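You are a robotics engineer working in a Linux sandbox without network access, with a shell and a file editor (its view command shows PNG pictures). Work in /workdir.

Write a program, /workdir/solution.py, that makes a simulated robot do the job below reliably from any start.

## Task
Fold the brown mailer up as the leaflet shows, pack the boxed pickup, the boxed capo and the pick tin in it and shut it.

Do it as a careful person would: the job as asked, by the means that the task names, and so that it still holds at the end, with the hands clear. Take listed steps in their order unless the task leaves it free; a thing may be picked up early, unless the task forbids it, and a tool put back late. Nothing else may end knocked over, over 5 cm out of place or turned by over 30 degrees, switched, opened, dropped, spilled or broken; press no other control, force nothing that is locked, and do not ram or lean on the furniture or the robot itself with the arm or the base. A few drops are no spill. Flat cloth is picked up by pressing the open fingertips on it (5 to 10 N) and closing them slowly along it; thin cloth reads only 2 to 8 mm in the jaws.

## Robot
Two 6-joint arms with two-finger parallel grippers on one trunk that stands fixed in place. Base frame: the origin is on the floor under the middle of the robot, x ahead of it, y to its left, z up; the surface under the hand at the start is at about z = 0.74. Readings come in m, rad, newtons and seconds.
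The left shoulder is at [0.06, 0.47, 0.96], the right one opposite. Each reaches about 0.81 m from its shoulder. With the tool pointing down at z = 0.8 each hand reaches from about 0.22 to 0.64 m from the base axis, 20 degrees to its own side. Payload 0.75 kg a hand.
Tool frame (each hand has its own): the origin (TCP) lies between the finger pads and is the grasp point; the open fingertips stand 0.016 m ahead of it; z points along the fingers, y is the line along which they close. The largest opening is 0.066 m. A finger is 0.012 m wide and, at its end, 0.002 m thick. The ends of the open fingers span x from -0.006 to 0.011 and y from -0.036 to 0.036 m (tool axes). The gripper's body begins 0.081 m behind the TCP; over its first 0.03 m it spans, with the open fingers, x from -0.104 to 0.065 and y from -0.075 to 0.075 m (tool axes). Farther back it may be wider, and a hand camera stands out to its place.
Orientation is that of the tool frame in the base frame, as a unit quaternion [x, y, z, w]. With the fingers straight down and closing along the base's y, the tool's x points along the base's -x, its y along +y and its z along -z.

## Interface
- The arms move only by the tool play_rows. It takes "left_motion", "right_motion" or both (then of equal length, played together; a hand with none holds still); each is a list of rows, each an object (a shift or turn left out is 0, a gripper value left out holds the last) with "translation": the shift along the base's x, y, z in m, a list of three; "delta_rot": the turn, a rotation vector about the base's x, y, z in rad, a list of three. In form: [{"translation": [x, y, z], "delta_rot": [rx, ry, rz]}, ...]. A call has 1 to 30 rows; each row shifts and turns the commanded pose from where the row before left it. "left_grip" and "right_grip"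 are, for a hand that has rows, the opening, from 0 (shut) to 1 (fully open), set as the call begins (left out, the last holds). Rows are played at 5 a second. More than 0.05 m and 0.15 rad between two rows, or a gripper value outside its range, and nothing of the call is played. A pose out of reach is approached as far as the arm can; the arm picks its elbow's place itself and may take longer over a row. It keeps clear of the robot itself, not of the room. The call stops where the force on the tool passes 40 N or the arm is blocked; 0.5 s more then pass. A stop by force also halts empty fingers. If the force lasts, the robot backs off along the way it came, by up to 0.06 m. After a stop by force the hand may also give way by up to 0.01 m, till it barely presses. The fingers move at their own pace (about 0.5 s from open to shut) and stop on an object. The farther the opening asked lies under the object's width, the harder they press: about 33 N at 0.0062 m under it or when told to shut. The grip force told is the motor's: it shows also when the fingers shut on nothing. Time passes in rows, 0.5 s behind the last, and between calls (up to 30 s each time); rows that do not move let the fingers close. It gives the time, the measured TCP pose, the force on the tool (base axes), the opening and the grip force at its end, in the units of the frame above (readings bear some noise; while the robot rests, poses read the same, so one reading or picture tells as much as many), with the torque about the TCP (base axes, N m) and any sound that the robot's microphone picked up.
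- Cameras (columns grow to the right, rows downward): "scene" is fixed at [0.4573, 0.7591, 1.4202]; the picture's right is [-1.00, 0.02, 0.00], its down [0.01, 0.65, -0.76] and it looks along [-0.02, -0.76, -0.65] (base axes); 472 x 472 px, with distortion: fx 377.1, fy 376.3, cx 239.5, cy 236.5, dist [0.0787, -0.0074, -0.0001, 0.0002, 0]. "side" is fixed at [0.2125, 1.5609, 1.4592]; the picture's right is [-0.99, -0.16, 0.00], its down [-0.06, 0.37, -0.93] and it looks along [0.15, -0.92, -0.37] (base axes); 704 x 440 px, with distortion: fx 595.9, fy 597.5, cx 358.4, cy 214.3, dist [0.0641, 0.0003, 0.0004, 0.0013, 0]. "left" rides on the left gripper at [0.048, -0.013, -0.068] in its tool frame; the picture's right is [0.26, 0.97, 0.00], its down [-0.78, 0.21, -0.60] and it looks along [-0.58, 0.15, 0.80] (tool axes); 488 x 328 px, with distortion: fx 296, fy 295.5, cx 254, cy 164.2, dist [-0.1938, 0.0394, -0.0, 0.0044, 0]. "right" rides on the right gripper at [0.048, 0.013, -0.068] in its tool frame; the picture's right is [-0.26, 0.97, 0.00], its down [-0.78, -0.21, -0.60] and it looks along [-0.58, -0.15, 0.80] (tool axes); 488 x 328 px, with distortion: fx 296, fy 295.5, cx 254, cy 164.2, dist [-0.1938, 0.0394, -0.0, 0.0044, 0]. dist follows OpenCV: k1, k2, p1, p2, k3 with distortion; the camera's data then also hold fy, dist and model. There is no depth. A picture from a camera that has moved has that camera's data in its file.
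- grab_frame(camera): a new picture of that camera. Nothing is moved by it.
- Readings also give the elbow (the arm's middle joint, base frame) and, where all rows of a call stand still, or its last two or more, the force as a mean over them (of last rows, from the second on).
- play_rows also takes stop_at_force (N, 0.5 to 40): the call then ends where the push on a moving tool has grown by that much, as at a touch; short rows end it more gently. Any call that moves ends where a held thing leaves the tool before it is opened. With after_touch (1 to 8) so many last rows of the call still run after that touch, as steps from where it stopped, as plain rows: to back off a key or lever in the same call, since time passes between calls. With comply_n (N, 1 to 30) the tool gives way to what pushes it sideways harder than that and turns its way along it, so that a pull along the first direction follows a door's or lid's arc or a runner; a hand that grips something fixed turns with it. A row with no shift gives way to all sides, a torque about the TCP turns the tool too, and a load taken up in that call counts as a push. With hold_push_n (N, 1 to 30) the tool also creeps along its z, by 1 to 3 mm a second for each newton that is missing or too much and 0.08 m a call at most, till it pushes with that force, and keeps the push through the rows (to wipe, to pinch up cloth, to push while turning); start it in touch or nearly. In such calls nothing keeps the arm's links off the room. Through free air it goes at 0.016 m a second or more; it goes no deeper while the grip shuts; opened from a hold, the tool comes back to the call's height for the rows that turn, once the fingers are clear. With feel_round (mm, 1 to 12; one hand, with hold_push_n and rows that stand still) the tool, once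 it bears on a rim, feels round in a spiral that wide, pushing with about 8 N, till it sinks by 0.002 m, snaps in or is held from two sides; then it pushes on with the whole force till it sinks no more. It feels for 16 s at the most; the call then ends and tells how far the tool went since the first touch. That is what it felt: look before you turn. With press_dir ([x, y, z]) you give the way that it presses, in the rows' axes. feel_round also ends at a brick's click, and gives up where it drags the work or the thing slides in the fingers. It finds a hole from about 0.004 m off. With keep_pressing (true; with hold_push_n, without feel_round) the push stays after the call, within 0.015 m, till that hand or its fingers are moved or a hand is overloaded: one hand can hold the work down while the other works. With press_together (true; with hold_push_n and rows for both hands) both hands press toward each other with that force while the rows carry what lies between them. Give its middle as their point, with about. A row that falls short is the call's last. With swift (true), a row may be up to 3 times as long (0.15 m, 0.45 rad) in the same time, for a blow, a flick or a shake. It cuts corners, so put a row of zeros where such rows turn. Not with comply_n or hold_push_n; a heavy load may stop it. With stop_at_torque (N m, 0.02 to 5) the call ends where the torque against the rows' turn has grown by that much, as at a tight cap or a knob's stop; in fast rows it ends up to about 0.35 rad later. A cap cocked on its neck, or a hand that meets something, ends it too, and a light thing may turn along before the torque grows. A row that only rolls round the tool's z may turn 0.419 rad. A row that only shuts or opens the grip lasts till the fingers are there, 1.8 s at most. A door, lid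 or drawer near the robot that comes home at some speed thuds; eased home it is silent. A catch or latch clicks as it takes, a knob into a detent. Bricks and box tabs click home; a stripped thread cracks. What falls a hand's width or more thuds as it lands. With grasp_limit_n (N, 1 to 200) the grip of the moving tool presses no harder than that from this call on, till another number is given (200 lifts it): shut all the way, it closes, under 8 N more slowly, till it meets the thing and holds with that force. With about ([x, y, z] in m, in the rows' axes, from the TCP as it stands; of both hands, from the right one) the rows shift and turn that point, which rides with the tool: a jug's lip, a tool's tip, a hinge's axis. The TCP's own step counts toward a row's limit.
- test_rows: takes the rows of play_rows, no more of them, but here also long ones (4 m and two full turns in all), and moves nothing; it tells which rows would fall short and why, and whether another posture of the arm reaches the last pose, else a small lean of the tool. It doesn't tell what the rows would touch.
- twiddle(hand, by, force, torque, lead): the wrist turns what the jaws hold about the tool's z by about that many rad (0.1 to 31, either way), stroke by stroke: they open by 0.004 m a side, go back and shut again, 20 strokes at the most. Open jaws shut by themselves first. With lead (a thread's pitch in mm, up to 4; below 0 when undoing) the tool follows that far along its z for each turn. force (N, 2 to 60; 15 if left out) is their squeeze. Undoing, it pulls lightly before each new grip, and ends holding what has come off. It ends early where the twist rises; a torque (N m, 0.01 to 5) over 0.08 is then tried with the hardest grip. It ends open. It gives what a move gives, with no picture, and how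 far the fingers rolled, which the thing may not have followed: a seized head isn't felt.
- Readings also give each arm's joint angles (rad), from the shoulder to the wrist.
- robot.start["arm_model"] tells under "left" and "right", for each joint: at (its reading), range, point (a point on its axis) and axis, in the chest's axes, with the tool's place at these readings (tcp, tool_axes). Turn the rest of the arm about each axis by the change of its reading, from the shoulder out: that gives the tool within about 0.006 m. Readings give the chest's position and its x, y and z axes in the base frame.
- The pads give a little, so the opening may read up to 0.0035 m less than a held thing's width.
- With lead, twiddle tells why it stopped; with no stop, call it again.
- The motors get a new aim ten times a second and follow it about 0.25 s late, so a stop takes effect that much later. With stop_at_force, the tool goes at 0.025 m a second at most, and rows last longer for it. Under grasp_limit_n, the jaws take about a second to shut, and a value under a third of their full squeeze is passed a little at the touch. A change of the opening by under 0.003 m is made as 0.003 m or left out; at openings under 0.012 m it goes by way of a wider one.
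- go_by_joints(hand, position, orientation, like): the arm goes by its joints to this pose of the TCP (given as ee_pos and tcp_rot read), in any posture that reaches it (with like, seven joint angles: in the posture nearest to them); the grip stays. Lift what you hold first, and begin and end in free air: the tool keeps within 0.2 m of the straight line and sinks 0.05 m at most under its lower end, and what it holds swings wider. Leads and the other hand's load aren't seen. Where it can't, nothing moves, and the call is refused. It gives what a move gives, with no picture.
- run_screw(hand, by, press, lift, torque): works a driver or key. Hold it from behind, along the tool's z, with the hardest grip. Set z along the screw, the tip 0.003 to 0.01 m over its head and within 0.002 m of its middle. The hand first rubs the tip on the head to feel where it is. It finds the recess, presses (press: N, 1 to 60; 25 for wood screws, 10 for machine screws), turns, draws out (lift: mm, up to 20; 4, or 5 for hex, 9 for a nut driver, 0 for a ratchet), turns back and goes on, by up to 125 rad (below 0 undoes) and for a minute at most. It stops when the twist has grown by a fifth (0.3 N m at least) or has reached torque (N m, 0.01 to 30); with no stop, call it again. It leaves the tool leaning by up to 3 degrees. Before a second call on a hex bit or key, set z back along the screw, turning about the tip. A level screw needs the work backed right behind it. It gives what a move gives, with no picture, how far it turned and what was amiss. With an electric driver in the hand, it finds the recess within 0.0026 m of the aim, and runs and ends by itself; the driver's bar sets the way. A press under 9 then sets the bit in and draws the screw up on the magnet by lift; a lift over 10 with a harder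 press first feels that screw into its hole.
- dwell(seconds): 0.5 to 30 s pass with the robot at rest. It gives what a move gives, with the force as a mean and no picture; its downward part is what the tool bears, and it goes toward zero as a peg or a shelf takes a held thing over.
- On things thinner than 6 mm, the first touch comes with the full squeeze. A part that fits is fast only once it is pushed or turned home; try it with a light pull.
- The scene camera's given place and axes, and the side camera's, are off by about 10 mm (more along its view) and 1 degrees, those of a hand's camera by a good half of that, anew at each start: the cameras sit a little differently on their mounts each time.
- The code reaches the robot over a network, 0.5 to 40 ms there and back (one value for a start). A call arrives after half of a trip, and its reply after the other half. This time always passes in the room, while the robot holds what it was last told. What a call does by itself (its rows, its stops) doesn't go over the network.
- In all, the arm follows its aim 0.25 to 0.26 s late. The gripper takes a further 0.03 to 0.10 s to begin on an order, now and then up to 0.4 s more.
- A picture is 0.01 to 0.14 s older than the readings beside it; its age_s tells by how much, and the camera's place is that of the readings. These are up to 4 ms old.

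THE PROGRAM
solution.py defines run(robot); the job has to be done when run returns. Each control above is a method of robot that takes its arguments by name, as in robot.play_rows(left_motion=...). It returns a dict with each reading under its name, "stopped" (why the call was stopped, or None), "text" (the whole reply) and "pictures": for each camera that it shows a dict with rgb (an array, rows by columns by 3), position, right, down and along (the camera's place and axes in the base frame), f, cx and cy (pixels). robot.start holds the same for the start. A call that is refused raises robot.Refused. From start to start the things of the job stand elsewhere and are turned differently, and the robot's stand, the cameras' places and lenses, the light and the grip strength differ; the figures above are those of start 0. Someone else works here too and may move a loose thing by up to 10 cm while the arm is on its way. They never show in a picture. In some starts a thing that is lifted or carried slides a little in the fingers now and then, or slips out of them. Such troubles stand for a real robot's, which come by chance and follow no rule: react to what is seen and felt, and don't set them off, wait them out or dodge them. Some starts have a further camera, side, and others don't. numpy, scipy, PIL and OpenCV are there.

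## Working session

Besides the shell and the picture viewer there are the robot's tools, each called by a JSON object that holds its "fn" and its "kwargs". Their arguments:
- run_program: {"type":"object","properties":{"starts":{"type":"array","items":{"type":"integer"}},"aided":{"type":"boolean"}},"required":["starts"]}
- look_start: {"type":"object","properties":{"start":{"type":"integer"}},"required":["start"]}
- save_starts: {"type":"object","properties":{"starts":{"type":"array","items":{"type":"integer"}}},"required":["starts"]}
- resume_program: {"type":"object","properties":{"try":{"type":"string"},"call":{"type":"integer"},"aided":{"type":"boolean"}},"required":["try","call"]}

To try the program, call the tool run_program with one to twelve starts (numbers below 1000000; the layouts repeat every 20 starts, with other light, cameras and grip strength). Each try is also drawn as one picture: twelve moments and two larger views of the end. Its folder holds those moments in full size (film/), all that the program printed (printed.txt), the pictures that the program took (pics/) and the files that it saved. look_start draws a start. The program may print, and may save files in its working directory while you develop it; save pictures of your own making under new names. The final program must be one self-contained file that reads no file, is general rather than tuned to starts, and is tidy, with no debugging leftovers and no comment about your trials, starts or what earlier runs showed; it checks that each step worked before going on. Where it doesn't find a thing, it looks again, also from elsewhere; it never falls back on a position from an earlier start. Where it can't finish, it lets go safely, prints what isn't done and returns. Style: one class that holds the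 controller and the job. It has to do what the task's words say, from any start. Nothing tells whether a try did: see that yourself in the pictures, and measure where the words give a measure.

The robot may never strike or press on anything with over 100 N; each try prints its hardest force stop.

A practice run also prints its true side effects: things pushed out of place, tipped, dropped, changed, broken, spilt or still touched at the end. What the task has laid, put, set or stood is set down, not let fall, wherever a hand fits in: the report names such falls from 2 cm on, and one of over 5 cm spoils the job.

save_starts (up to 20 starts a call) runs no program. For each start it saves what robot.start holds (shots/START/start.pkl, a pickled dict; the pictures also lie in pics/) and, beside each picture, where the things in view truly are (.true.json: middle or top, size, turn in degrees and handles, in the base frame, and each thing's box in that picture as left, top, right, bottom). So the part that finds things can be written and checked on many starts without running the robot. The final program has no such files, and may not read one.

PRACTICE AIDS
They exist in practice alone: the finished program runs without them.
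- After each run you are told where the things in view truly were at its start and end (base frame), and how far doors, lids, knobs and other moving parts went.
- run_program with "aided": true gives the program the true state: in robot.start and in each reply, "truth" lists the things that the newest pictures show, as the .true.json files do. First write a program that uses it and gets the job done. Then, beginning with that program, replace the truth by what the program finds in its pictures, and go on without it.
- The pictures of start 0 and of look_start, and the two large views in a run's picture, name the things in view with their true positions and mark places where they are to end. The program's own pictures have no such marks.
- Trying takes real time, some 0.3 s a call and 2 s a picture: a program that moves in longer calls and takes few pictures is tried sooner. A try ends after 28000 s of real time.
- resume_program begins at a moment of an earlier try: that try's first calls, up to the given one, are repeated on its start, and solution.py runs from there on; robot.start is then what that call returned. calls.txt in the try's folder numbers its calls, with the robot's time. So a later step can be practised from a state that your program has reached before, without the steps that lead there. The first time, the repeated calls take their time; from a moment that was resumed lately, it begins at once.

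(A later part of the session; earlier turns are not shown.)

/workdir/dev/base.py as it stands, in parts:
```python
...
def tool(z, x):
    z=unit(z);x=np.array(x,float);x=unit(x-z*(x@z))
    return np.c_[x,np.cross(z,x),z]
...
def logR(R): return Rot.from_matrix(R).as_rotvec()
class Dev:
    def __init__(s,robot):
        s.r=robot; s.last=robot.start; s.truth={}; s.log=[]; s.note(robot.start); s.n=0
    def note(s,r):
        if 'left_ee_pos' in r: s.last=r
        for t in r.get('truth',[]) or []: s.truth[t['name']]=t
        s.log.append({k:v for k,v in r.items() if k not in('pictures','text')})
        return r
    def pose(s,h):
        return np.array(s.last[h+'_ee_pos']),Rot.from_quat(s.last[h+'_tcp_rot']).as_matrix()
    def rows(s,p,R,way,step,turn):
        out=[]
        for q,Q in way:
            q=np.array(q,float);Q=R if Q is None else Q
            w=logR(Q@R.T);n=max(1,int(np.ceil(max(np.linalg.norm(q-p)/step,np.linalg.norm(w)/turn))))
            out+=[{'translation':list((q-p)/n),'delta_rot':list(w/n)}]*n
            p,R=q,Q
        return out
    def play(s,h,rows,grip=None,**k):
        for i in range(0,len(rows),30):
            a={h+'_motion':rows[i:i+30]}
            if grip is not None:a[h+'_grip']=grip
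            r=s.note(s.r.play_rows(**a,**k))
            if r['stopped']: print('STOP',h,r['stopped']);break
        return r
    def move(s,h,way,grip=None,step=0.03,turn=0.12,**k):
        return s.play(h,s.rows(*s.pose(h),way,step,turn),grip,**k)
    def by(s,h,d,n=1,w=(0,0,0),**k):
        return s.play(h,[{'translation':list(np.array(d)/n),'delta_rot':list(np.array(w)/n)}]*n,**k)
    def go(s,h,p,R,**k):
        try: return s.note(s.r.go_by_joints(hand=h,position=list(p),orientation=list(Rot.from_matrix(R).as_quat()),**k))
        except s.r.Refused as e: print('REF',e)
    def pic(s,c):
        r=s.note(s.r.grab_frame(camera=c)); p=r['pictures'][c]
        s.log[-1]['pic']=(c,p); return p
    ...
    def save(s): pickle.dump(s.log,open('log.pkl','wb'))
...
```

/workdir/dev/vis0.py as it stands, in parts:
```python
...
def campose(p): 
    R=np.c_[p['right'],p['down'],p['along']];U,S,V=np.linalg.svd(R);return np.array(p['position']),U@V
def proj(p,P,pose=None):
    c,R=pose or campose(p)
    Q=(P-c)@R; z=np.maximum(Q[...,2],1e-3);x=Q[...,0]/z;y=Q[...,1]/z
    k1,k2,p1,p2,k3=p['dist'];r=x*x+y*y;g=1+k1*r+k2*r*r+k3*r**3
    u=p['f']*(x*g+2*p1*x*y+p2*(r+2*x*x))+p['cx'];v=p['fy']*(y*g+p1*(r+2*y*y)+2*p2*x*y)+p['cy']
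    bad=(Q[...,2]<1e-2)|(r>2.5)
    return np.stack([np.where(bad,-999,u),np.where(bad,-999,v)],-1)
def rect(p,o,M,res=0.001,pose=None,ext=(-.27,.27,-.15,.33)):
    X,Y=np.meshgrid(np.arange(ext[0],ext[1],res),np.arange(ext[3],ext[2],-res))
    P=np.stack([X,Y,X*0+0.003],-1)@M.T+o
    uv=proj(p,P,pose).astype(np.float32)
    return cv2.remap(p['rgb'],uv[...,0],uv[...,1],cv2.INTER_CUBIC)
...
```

View /workdir/tmp/a.png

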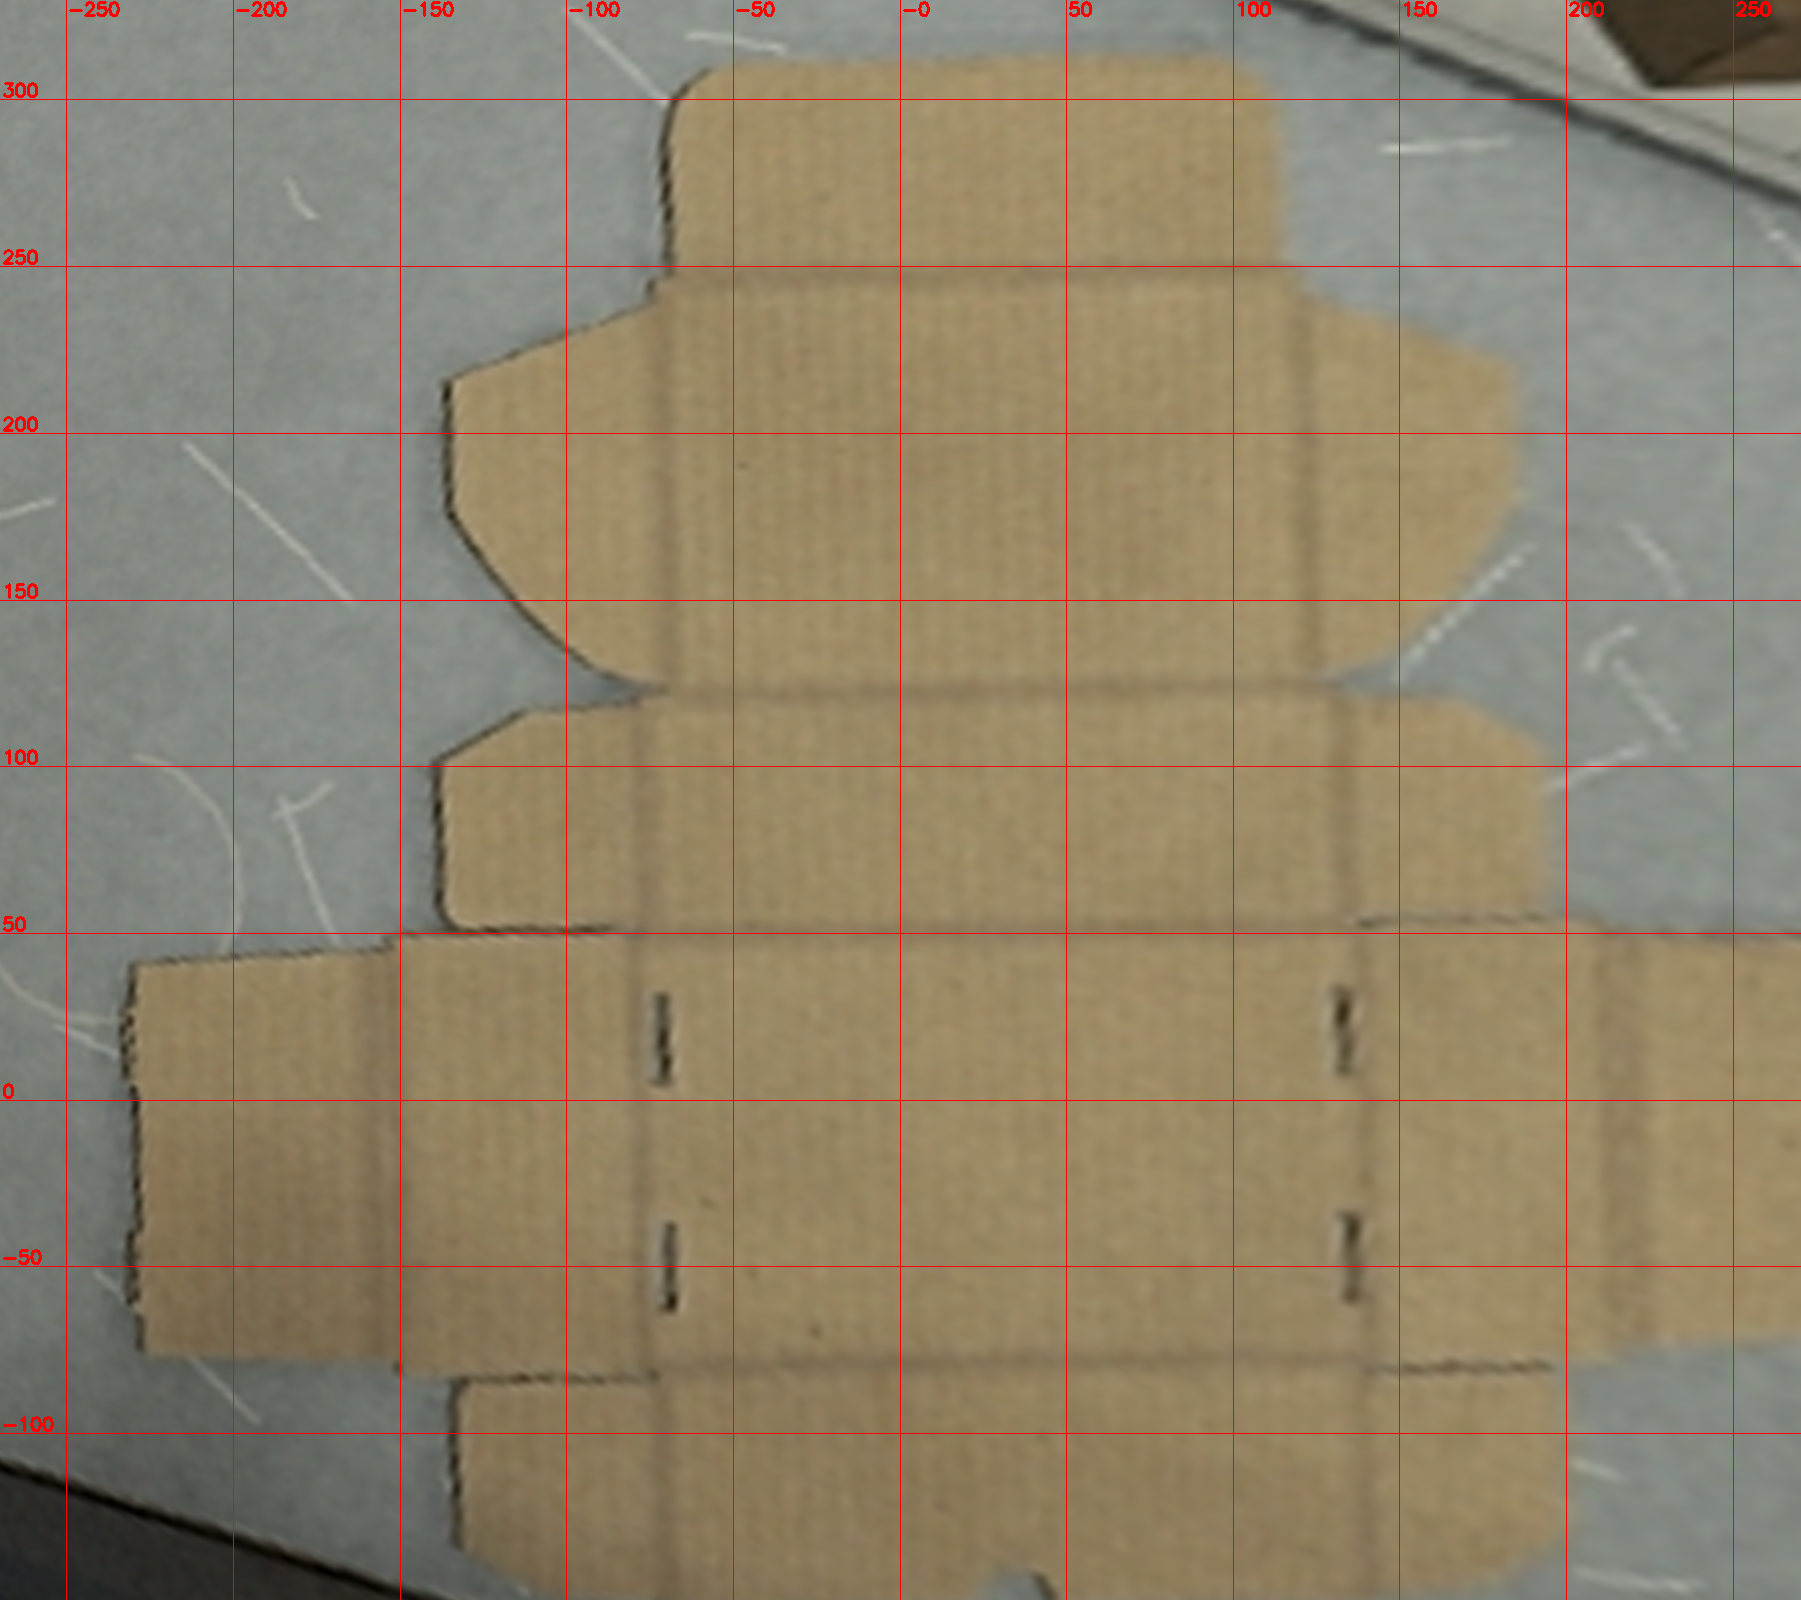

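```bash
cd /workdir; cat > dev/kin0.py <<'E'
import numpy as np
from scipy.spatial.transform import Rotation as Rot
def rv(v): return Rot.from_rotvec(v).as_matrix()
IDX=[0,1,3,4,5,6]
class Arm:
    def __init__(s,m,chest=np.array([0,0.0002,0.9601])):
        s.at=np.array(m['at'])[IDX];s.pt=np.array(m['point'])[IDX]+chest;s.ax=np.array(m['axis'])[IDX];s.ax/=np.linalg.norm(s.ax,axis=1)[:,None]
        s.rng=np.array(m['range'])[IDX];s.tcp=np.array(m['tcp'])+chest;s.R0=Rot.from_matrix(np.array(m['tool_axes']).T).as_matrix()
    def fk(s,q,jac=False):
        R=np.eye(3);t=np.zeros(3);P=[];A=[]
        for a,p,d in zip(s.ax,s.pt,q-s.at):
            P.append(R@p+t);A.append(R@a)
            Q=rv(a*d);t=R@(p-Q@p)+t;R=R@Q
        p=R@s.tcp+t
        if jac:
            A=np.array(A);return p,R@s.R0,np.vstack([np.cross(A,p-np.array(P)).T,A.T]),np.array(P)
        return p,R@s.R0
    def ik(s,p,R,q):
        q=q.copy()
        for i in range(30):
            a,B,J,_=s.fk(q,True);e=np.r_[p-a,Rot.from_matrix(R@B.T).as_rotvec()]
            if np.abs(e).max()<1e-6:break
            d=np.linalg.solve(J.T@J+1e-6*np.eye(6),J.T@e);q+=d/max(1,np.abs(d).max()/.3)
        return q
E
python3 - <<'E'
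import sys;sys.path.insert(0,'dev')
from kin0 import *;import pickle
np.set_printoptions(precision=4,suppress=True,linewidth=200)
L=pickle.load(open('runs/003_start13/log.pkl','rb'))
for h in ['left','right']:
    A=Arm(L[0]['arm_model'][h]);E=[]
    for l in L:
        if h+'_ee_pos' in l:
            p,R=A.fk(np.array(l[h+'_joint angles'])[IDX]);E.append(np.r_[p-l[h+'_ee_pos'],Rot.from_matrix(R@Rot.from_quat(l[h+'_tcp_rot']).as_matrix().T).as_rotvec()])
    print(np.abs(E).max(0),np.std(E,0))
    p,R,J,P=A.fk(np.zeros(6),True);print(p,R,J[3:].T,P,sep='\n')
E
```

```text
[0.0007 0.0009 0.0006 0.0036 0.0029 0.0017] [0.0003 0.0003 0.0003 0.0012 0.0011 0.001 ]
[0.1193 0.4702 1.7599]
[[ 1.      0.0006 -0.0008]
 [-0.0006  1.      0.    ]
 [ 0.0008 -0.      1.    ]]
[[ 0.      0.     -1.    ]
 [-0.0001  1.      0.    ]
 [-0.0001  1.      0.    ]
 [-0.     -0.     -1.    ]
 [-0.0002  1.     -0.    ]
 [ 0.      0.     -1.    ]]
[[0.06   0.4702 0.912 ]
 [0.06   0.4702 0.9601]
 [0.1195 0.4702 1.2601]
 [0.1196 0.4702 1.4601]
 [0.1195 0.4703 1.5601]
 [0.1195 0.4701 1.6649]]
[0.0004 0.0004 0.0005 0.0025 0.0023 0.0024] [0.0002 0.0002 0.0002 0.0008 0.0012 0.0004]
[ 0.1195 -0.4699  1.7599]
[[ 1.     -0.0008 -0.0007]
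 [ 0.0008  1.     -0.    ]
 [ 0.0007  0.      1.    ]]
[[ 0.      0.      1.    ]
 [-0.      1.      0.    ]
 [-0.      1.      0.    ]
 [ 0.      0.      1.    ]
 [-0.0001  1.      0.    ]
 [ 0.0001 -0.      1.    ]]
[[ 0.06   -0.4698  0.9121]
 [ 0.06   -0.4698  0.9601]
 [ 0.1195 -0.4698  1.2601]
 [ 0.1195 -0.4698  1.4601]
 [ 0.1195 -0.4698  1.5601]
 [ 0.1195 -0.4698  1.6648]]
```

```bash
cd /workdir; python3 - <<'E'
b=open('dev/base.py').read()
k=open('dev/kin0.py').read().split('IDX=',1)[1]
b=b.replace('class Dev:','IDX='+k+'class Dev:')
b=b.replace("s.r=robot;","s.r=robot; s.cmd={}; s.arm={h:Arm(robot.start['arm_model'][h]) for h in('left','right')};")
b=b.replace("s.log.append({k:v for k,v in r.items() if k not in('pictures','text')})","s.log.append({k:v for k,v in r.items() if k not in('pictures','text')}); s.log[-1]['cmd']=dict(s.cmd)")
b=b.replace("            r=s.note(s.r.play_rows(**a,**k))","""            if h in s.cmd:
                p,R=s.cmd[h]
                for w in rows[i:i+30]: p=p+w['translation'];R=rv(w['delta_rot'])@R
                s.cmd[h]=(p,R)
            r=s.note(s.r.play_rows(**a,**k))""")
b=b.replace("s.rows(*s.pose(h),way","s.rows(*s.cmd.get(h,s.pose(h)),way")
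b=b.replace("try: return s.note(s.r.go_by_joints(hand=h,position=list(p),orientation=list(Rot.from_matrix(R).as_quat()),**k))","""try:
            r=s.r.go_by_joints(hand=h,position=list(p),orientation=list(Rot.from_matrix(R).as_quat()),**k); s.cmd[h]=(np.array(p,float),R); return s.note(r)""")
open('dev/base.py','w').write(b)
E
cat > dev/e2.py <<'E'
def run(robot):
    d=Dev(robot)
    rng=np.random.default_rng(0)
    D=tool([0,0,-1],[-1,0,0])
    d.go('left',[0.33,0.3,0.95],D);d.go('right',[0.33,-0.3,0.95],D)
    for h,sg in(('left',1),('right',-1)):
        n=0
        while n<28:
            p=np.array([rng.uniform(.27,.45),sg*rng.uniform(-0.08,.25),rng.uniform(.83,.92)])
            R=rv([rng.uniform(-.9,.1)*sg,rng.uniform(-.4,.4),0])@rv([0,0,rng.uniform(-1.2,1.2)])@D
            A=d.arm[h];q=A.ik(p,R,np.array(d.last[h+'_joint angles'])[IDX])
            if np.linalg.norm(A.fk(q)[0]-p)>1e-3 or q[2]<0.3 or not .4<q[4]<2.1 or abs(q[5])>2.9:continue
            n+=1
            d.move(h,[(p,R)]);d.pic(h)
            d.by(h,rng.normal(size=3)*0.004)
        d.move(h,[([0.33,0.3*sg,0.95],D)])
    d.save()
E
cat dev/base.py dev/e2.py > solution.py
```

```text
(no output)
```

{"fn": "run_program", "kwargs": {"starts": [13,33], "aided": true}}

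```text
start 13: the program ran to its end; ended at 191 s after 172 calls; force stops 0; side effects: none; picture: runs/004_start13/film.png
truly, at the start (base frame, m): brown mailer middle [0.318, 0.037, 0.741], turned -68.0 degrees; boxed pickup middle [0.357, -0.29, 0.76], turned -87.0 degrees; brown mailer inside top [0.321, 0.038, 0.743], turned -68.0 degrees; boxed capo middle [0.511, -0.283, 0.758], turned -87.0 degrees; pick tin middle [0.434, -0.286, 0.757], turned -87.0 degrees; red goods board middle [0.432, -0.286, 0.744], turned -87.0 degrees; brown mailer front wall middle [0.229, 0.001, 0.741], turned to 0.0 degrees (shut 90.0, open 0.0); orange patch cord middle [0.619, -0.364, 0.752]; orange jack plug middle [0.602, -0.246, 0.756], turned -179.0 degrees; brown mailer right inner wall middle [0.397, -0.161, 0.741], turned to 0.0 degrees (shut 90.0, open 0.0); brown mailer back wall middle [0.407, 0.073, 0.741], turned to -0.0 degrees (shut 90.0, open 0.0); brown mailer left outer wall middle [0.266, 0.165, 0.741], turned to 0.0 degrees (shut 90.0, open 0.0); brown mailer left front ear middle [0.182, 0.12, 0.741], turned to -0.0 degrees (shut 90.0, open 0.0); brown mailer right outer wall middle [0.369, -0.091, 0.741], turned to 0.0 degrees (shut 90.0, open 0.0); brown mailer right front ear middle [0.277, -0.117, 0.741], turned to -0.0 degrees (shut 90.0, open 0.0); orange jack plug middle [0.636, -0.246, 0.756], turned -180.0 degrees
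truly, at the end (base frame, m): brown mailer middle [0.318, 0.037, 0.741], turned -68.0 degrees; boxed pickup middle [0.357, -0.29, 0.76], turned -87.0 degrees; brown mailer inside top [0.321, 0.038, 0.743], turned -68.0 degrees; boxed capo middle [0.511, -0.283, 0.758], turned -87.0 degrees; pick tin middle [0.434, -0.286, 0.757], turned -87.0 degrees; red goods board middle [0.432, -0.286, 0.744], turned -87.0 degrees; brown mailer left inner wall middle [0.238, 0.235, 0.741], turned to 0.0 degrees (shut 90.0, open 0.0); brown mailer left back ear middle [0.358, 0.191, 0.741], turned to 0.0 degrees (shut 90.0, open 0.0); brown mailer left wall top middle [0.252, 0.2, 0.741], turned to 0.0 degrees (shut 90.0, open 0.0); brown mailer right inner wall middle [0.397, -0.161, 0.741], turned to 0.0 degrees (shut 90.0, open 0.0); brown mailer left lid wing middle [0.451, 0.217, 0.741], turned to 0.0 degrees (shut 90.0, open 0.0); brown mailer left outer wall middle [0.266, 0.165, 0.741], turned to 0.0 degrees (shut 90.0, open 0.0); brown mailer right wall top middle [0.383, -0.126, 0.741], turned to 0.0 degrees (shut 90.0, open 0.0); brown mailer right front ear middle [0.277, -0.117, 0.741], turned to -0.0 degrees (shut 90.0, open 0.0); brown mailer right outer wall middle [0.369, -0.091, 0.741], turned to 0.0 degrees (shut 90.0, open 0.0); brown mailer left front ear middle [0.182, 0.12, 0.741], turned to -0.0 degrees (shut 90.0, open 0.0)
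truly, parts that move: brown mailer front wall turns from 90 (shut) to 0 (open) degrees: 0 at the start, 0 to 0 on the way, 0 at the end; brown mailer right inner wall turns from 90 (shut) to 0 (open) degrees: 0 at the start, 0 to 0 on the way, 0 at the end; brown mailer back wall turns from 90 (shut) to 0 (open) degrees: -0 at the start, -0 to -0 on the way, -0 at the end; brown mailer left outer wall turns from 90 (shut) to 0 (open) degrees: 0 at the start, 0 to 0 on the way, 0 at the end; brown mailer left front ear turns from 90 (shut) to 0 (open) degrees: -0 at the start, -0 to -0 on the way, -0 at the end; brown mailer right outer wall turns from 90 (shut) to 0 (open) degrees: 0 at the start, 0 to 0 on the way, 0 at the end; brown mailer right front ear turns from 90 (shut) to 0 (open) degrees: -0 at the start, -0 to -0 on the way, -0 at the end; brown mailer left inner wall turns from 90 (shut) to 0 (open) degrees: 0 at the start, 0 to 0 on the way, 0 at the end

start 33: the program ran to its end; ended at 194 s after 172 calls; force stops 0; side effects: none; picture: runs/004_start33/film.png
truly, at the start (base frame, m): brown mailer middle [0.318, 0.037, 0.741], turned -68.0 degrees; boxed pickup middle [0.357, -0.29, 0.76], turned -87.0 degrees; brown mailer inside top [0.321, 0.038, 0.743], turned -68.0 degrees; boxed capo middle [0.511, -0.283, 0.758], turned -87.0 degrees; pick tin middle [0.434, -0.286, 0.757], turned -87.0 degrees; brown mailer back wall middle [0.407, 0.073, 0.741], turned to -0.0 degrees (shut 90.0, open 0.0); brown mailer front wall middle [0.229, 0.001, 0.741], turned to 0.0 degrees (shut 90.0, open 0.0); brown mailer right outer wall middle [0.369, -0.091, 0.741], turned to 0.0 degrees (shut 90.0, open 0.0); brown mailer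 right back ear middle [0.453, -0.046, 0.741], turned to 0.0 degrees (shut 90.0, open 0.0); brown mailer left back ear middle [0.358, 0.19, 0.741], turned to 0.0 degrees (shut 90.0, open 0.0); brown mailer left outer wall middle [0.266, 0.165, 0.741], turned to 0.0 degrees (shut 90.0, open 0.0); brown mailer lid middle [0.495, 0.108, 0.741], turned to -0.0 degrees (shut 90.0, open 0.0); brown mailer right wall top middle [0.383, -0.126, 0.741], turned to 0.0 degrees (shut 90.0, open 0.0); brown mailer right front ear middle [0.277, -0.117, 0.741], turned to -0.0 degrees (shut 90.0, open 0.0); red goods board middle [0.432, -0.287, 0.744], turned -87.0 degrees; brown mailer left front ear middle [0.182, 0.12, 0.741], turned to -0.0 degrees (shut 90.0, open 0.0)
truly, at the end (base frame, m): brown mailer middle [0.318, 0.037, 0.741], turned -68.0 degrees; boxed pickup middle [0.357, -0.29, 0.76], turned -87.0 degrees; brown mailer inside top [0.321, 0.038, 0.743], turned -68.0 degrees; boxed capo middle [0.511, -0.283, 0.758], turned -87.0 degrees; pick tin middle [0.434, -0.286, 0.757], turned -87.0 degrees; red goods board middle [0.432, -0.287, 0.744], turned -87.0 degrees; brown mailer left inner wall middle [0.238, 0.235, 0.741], turned to 0.0 degrees (shut 90.0, open 0.0); brown mailer left back ear middle [0.358, 0.19, 0.741], turned to 0.0 degrees (shut 90.0, open 0.0); brown mailer left wall top middle [0.252, 0.2, 0.741], turned to 0.0 degrees (shut 90.0, open 0.0); brown mailer right inner wall middle [0.397, -0.161, 0.741], turned to 0.0 degrees (shut 90.0, open 0.0); brown mailer left lid wing middle [0.451, 0.217, 0.741], turned to 0.0 degrees (shut 90.0, open 0.0); brown mailer left outer wall middle [0.266, 0.165, 0.741], turned to 0.0 degrees (shut 90.0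, open 0.0); brown mailer right wall top middle [0.383, -0.126, 0.741], turned to 0.0 degrees (shut 90.0, open 0.0); brown mailer right front ear middle [0.277, -0.117, 0.741], turned to -0.0 degrees (shut 90.0, open 0.0); brown mailer right outer wall middle [0.369, -0.091, 0.741], turned to 0.0 degrees (shut 90.0, open 0.0); brown mailer left front ear middle [0.182, 0.12, 0.741], turned to -0.0 degrees (shut 90.0, open 0.0)
truly, parts that move: brown mailer back wall turns from 90 (shut) to 0 (open) degrees: -0 at the start, -0 to -0 on the way, -0 at the end; brown mailer front wall turns from 90 (shut) to 0 (open) degrees: 0 at the start, 0 to 0 on the way, 0 at the end; brown mailer right outer wall turns from 90 (shut) to 0 (open) degrees: 0 at the start, 0 to 0 on the way, 0 at the end; brown mailer right back ear turns from 90 (shut) to 0 (open) degrees: 0 at the start, 0 to 0 on the way, 0 at the end; brown mailer left back ear turns from 90 (shut) to 0 (open) degrees: 0 at the start, 0 to 0 on the way, 0 at the end; brown mailer left outer wall turns from 90 (shut) to 0 (open) degrees: 0 at the start, 0 to 0 on the way, 0 at the end; brown mailer lid turns from 90 (shut) to 0 (open) degrees: -0 at the start, -0 to -0 on the way, -0 at the end; brown mailer right wall top turns from 90 (shut) to 0 (open) degrees: 0 at the start, 0 to 0 on the way, 0 at the end
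```

```bash
cd /workdir; cat > tmp/fr.py <<'E'
import sys;sys.path.insert(0,'dev')
from kin0 import *;import pickle,cv2
np.set_printoptions(precision=4,suppress=True,linewidth=200)
ims=[]
for run in ['004_start13','004_start33']:
  L=pickle.load(open(f'runs/{run}/log.pkl','rb'))
  for h in ['left','right']:
    A=Arm(L[0]['arm_model'][h]);D=[];prev=None
    for l in L:
        if h+'_ee_pos' in l and h in l['cmd']:
            q=np.array(l[h+'_joint angles'])[IDX]
            qm=A.ik(np.array(l[h+'_ee_pos']),Rot.from_quat(l[h+'_tcp_rot']).as_matrix(),q)
            qc=A.ik(*l['cmd'][h],q)
            if prev is not None and np.abs(qc-prev[0]).max()>0.05: D.append((qc,qm,qc-prev[0],A.fk(qc)[0]))
            prev=(qc,qm)
    qc,qm,dq,p=[np.array(a) for a in zip(*D)]
    print(run,h)
    for j in range(6):
        ok=np.abs(dq[:,j])>0.08
        X=np.c_[np.ones(ok.sum()),np.sign(dq[ok,j])];y=(qc-qm)[ok,j]
        c=np.linalg.lstsq(X,y,rcond=None)[0];print(j,ok.sum(),c,'res %.4f'%(y-X@c).std(), 'med %.4f'%np.median(np.abs(y-X@c)))
  ims+=[cv2.rotate(l['pic'][1]['rgb'][...,::-1],cv2.ROTATE_180) for l in L if 'pic' in l]
cv2.imwrite('tmp/a.png',np.vstack([np.hstack(ims[i:i+12:4]) for i in (0,28,56,84)]))
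E
python3 tmp/fr.py
```

```text
004_start13 left
0 25 [0.0003 0.0018] res 0.0021 med 0.0018
1 20 [-0.0145  0.0099] res 0.0077 med 0.0032
2 26 [-0.0092  0.0095] res 0.0067 med 0.0041
3 27 [0.0009 0.0067] res 0.0053 med 0.0029
4 26 [0.0004 0.0037] res 0.0055 med 0.0041
5 28 [-0.003   0.0037] res 0.0053 med 0.0037
004_start13 right
0 22 [0.0023 0.0004] res 0.0028 med 0.0018
1 26 [-0.0171  0.0106] res 0.0064 med 0.0028
2 26 [-0.0036  0.0095] res 0.0059 med 0.0047
3 27 [0.0003 0.0047] res 0.0084 med 0.0024
4 26 [-0.001   0.0043] res 0.0064 med 0.0041
5 26 [0.0025 0.0061] res 0.0077 med 0.0046
004_start33 left
0 25 [0.0003 0.0016] res 0.0028 med 0.0015
1 20 [-0.0143  0.0108] res 0.0069 med 0.0035
2 26 [-0.0106  0.0099] res 0.0069 med 0.0045
3 27 [0.0006 0.0057] res 0.0036 med 0.0026
4 26 [0.001  0.0043] res 0.0061 med 0.0026
5 28 [-0.0024  0.0037] res 0.0049 med 0.0033
004_start33 right
0 22 [0.0018 0.0011] res 0.0032 med 0.0020
1 26 [-0.0174  0.0105] res 0.0064 med 0.0030
2 26 [-0.0039  0.0084] res 0.0063 med 0.0056
3 27 [-0.0002  0.0042] res 0.0078 med 0.0026
4 26 [-0.0002  0.0021] res 0.0060 med 0.0040
5 26 [0.0031 0.006 ] res 0.0064 med 0.0042
```

View /workdir/tmp/a.png

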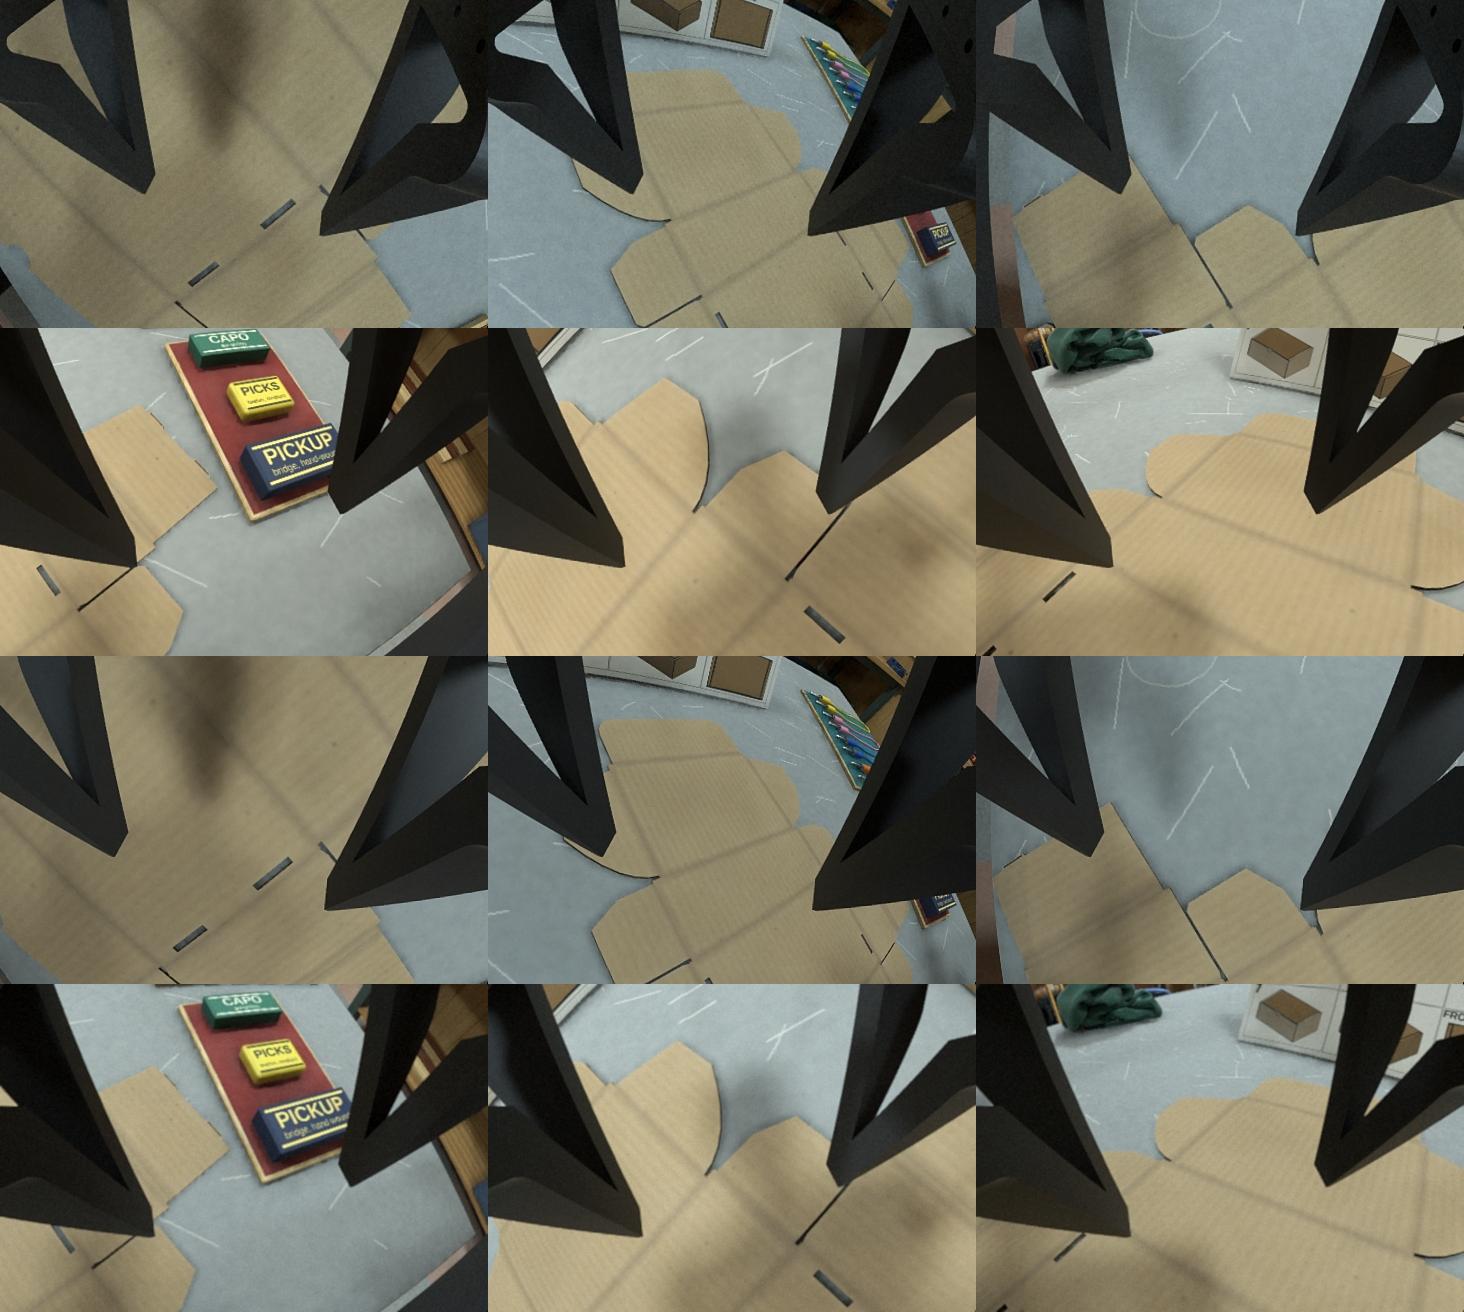

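```bash
cd /workdir; cat > dev/flatfit.py <<'E'
import sys;sys.path.insert(0,'/workdir/dev')
from vis0 import *
from scipy.ndimage import map_coordinates
HALF=np.array([(0,312),(76,312),(85,308),(88,300),(88,250),(92.8,250),(92.8,244),(152,223),(152,186),(135,162),(115,141),(95,131),(100,128),(135,126),(160,112),(160,68),(155,63),(172,61.6),(176,58),(244,56),(244,-56),(176,-58),(172,-61.6),(155,-63),(160,-68),(160,-112),(135,-126),(100,-128),(100,-131),(10,-131)])/1000
try: HALF=np.load('/workdir/tmp/half.npy')
except: pass
CRE=[((-.1,.0616),(.1,.0616)),((-.1,-.0616),(.1,-.0616)),((-.09,.1305),(.09,.1305)),((-.085,.2502),(.085,.2502))]
for g in(1,-1):CRE+=[((g*.1032,-.012),(g*.1032,.012)),((g*.1,.068),(g*.1,.125)),((g*.1,-.068),(g*.1,-.125)),((g*.0928,.14),(g*.0928,.24))]
def samples():
    P=[];N=[];K=[]
    for g in(1,-1):
        H=HALF*[g,1]
        for a,b in zip(H[:-1],H[1:]):
            L=np.linalg.norm(b-a)
            if L<0.012:continue
            t=(b-a)/L;n=np.array([-t[1],t[0]])*g
            for u in np.arange(0.003,L-0.002,0.004):P.append(a+t*u);N.append(n);K.append(0)
    for a,b in CRE:
        a=np.array(a);b=np.array(b);L=np.linalg.norm(b-a);t=(b-a)/L
        for u in np.arange(0.003,L-0.002,0.004):P.append(a+t*u);N.append([-t[1],t[0]]);K.append(1)
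    P=np.array(P);return np.c_[P,np.full(len(P),.003)],np.c_[N,np.zeros(len(P))],np.array(K)
def fit(p,o,M,verbose=False):
    rgb=cv2.GaussianBlur(p['rgb'].astype(np.float32),(0,0),0.7);S=rgb.sum(2)+10
    warm=(rgb[...,0]-rgb[...,2])/S;lum=np.log(S)
    dark=cv2.dilate(cv2.morphologyEx((S<200).astype(np.uint8),cv2.MORPH_OPEN,np.ones((5,5))),np.ones((7,7))).astype(np.float32)
    dark[:2]=dark[-2:]=1;dark[:,:2]=dark[:,-2:]=1
    c0,R0=campose(p);c0=M.T@(c0-o);R0=M.T@R0
    P,N,K=samples()
    def pose(x):return c0+x[:3],rv(x[3:])@R0
    # coarse: shift search
    G=np.stack(np.meshgrid(np.arange(-.27,.27,.006),np.arange(-.15,.33,.006)),-1).reshape(-1,2)
    poly=(np.vstack([HALF,HALF[::-1]*[-1,1]])).astype(np.float32)
    ins=np.array([cv2.pointPolygonTest(poly,(float(a),float(b)),False) for a,b in G]);G=np.c_[G,G[:,0]*0]
    lab=np.clip((warm-0.07)/0.04,-1,1)*(1-dark)
    def sc(x):
        uv=proj(p,G,pose(x));return (map_coordinates(lab,[uv[:,1],uv[:,0]],order=1,cval=0)*ins).sum()
    x=np.zeros(6);best=sc(x)
    for st in(.03,.015,.008,.004):
        for it in range(6):
            imp=False
            for j in(3,4,5):
                for s_ in(st,-st):
                    y=x.copy();y[j]+=s_;v=sc(y)
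                    if v>best:best=v;x=y;imp=True
            if not imp:break
    for rng in(.012,.008,.005,.004,.003,.003):
        ps=pose(x);Pz=P.copy();Pz[(K==0)&(((ps[0]-P)*N).sum(1)>0),2]=0.0007
        t=np.arange(-rng-.004,rng+.0041,.0004)
        uv=proj(p,Pz[:,None]+t[None,:,None]*N[:,None],ps);g=lambda im,cv=0:map_coordinates(im,[uv[...,1],uv[...,0]],order=1,cval=cv)
        ok=g(dark,1).max(1)<.1;W=g(warm);Lm=g(lum)
        e=(W[:,7:-13]-W[:,13:-7]);c=(Lm[:,:-20]+Lm[:,20:])/2-(Lm[:,7:-13]+Lm[:,10:-10]+Lm[:,13:-7])/3
        r=np.where(K[:,None]==0,e/0.04,c/0.02);i=r.argmax(1);ok&=(r.max(1)>1)&(i>0)&(i<r.shape[1]-1)
        Q=Pz+t[10+i][:,None]*N;u=proj(p,Q,ps)[ok];n=proj(p,Q+N*.001,ps)[ok]-u;T=proj(p,Q+np.cross(N,[0,0,1])*.001,ps)[ok]-u
        n=np.c_[T[:,1],-T[:,0]];n/=np.linalg.norm(n,axis=1)[:,None]
        f=lambda x:((proj(p,Pz[ok],pose(x))-u)*n).sum(1)
        for it in range(4):
            r=f(x);J=np.stack([(f(x+np.eye(6)[j]*1e-5)-r)/1e-5 for j in range(6)],1);w=1/(1+(r/(rng*300))**2)
            pr=np.diag(1/np.array([.01]*3+[.06]*3)**2);H=J.T@(J*w[:,None])+pr
            x=x-np.linalg.solve(H,J.T@(w*r)+pr@x)
    c,R=pose(x)
    return (M@c+o,M@R),ok.sum(),np.median(np.abs(r)) if len(r) else 9,np.sqrt(np.diag(np.linalg.inv(H))),dark
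if __name__=='__main__':
    acc=0;wt=0;out=[]
    for run in ['004_start13','004_start33']:
        L=pickle.load(open(f'runs/{run}/log.pkl','rb'));m=L[0]['truth'][0]
        o=np.r_[m['centre'][:2],.74];M=rv([0,0,np.radians(m['yaw'])]);last=None
        for l in L:
            if 'left_ee_pos' in l:last=l
            if 'pic' not in l:continue
            h,p=l['pic'];ps,n,res,sd,dark=fit(p,o,M)
            out.append((run,h,last,p,ps,n,res,sd))
            if n>100 and res<.7 and sd[:3].max()<.0015:
                im=rect(p,o,M,.00025,ps).astype(float);q=dict(p);q['rgb']=1-dark;w=rect(q,o,M,.00025,ps).clip(0,1)
                X,Y=np.meshgrid(np.arange(-.27,.27,.00025),np.arange(.33,-.15,-.00025));c=M.T@(ps[0]-o)
                w=(w>.99)*(c[2]**2/((X-c[0])**2+(Y-c[1])**2+c[2]**2))**6
                acc=acc+im*w[...,None];wt=wt+w
    pickle.dump(out,open('tmp/fits.pkl','wb'))
    acc=acc+np.roll(acc[:,::-1],1,1);wt=wt+np.roll(wt[:,::-1],1,1)
    im=(acc/(wt[...,None]+1e-12))[...,::-1].astype(np.uint8);cv2.imwrite('tmp/mosaic.png',im)
    print([(o_[5],round(o_[6],2)) for o_ in out[::4]])
E
python3 dev/flatfit.py; cat > tmp/mo.py <<'E'
import cv2,numpy as np
im=cv2.imread('tmp/mosaic.png');r=.00025
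for x in np.arange(0,.27,.01):
  for y in np.arange(-.14,.33,.01):
    cv2.circle(im,(int(round((x+.27)/r)),int(round((.33-y)/r))),2 if (round(x*100)%5 or round(y*100)%5) else 4,(0,0,255),-1)
for x in np.arange(0,.26,.05): cv2.putText(im,f'{x*1000:.0f}',(int((x+.27)/r),20),0,.7,(0,0,255),2)
for y in np.arange(-.1,.31,.05): cv2.putText(im,f'{y*1000:.0f}',(2100,int((.33-y)/r)),0,.7,(0,0,255),2)
cv2.imwrite('tmp/a.png',im[:,1040:])
E
python3 tmp/mo.py
```

```text
[(np.int64(108), np.float64(0.35)), (np.int64(311), np.float64(0.47)), (np.int64(110), np.float64(0.76)), (np.int64(170), np.float64(0.31)), (np.int64(101), np.float64(0.56)), (np.int64(259), np.float64(0.52)), (np.int64(215), np.float64(0.57)), (np.int64(90), np.float64(0.68)), (np.int64(176), np.float64(0.47)), (np.int64(239), np.float64(0.34)), (np.int64(358), np.float64(0.43)), (np.int64(275), np.float64(0.29)), (np.int64(164), np.float64(0.33)), (np.int64(170), np.float64(0.34)), (np.int64(104), np.float64(0.33)), (np.int64(330), np.float64(0.47)), (np.int64(91), np.float64(0.75)), (np.int64(145), np.float64(0.22)), (np.int64(80), np.float64(0.48)), (np.int64(207), np.float64(0.5)), (np.int64(204), np.float64(0.38)), (np.int64(87), np.float64(0.6)), (np.int64(175), np.float64(0.38)), (np.int64(212), np.float64(0.53)), (np.int64(348), np.float64(0.45)), (np.int64(256), np.float64(0.32)), (np.int64(156), np.float64(0.52)), (np.int64(163), np.float64(0.47))]
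```

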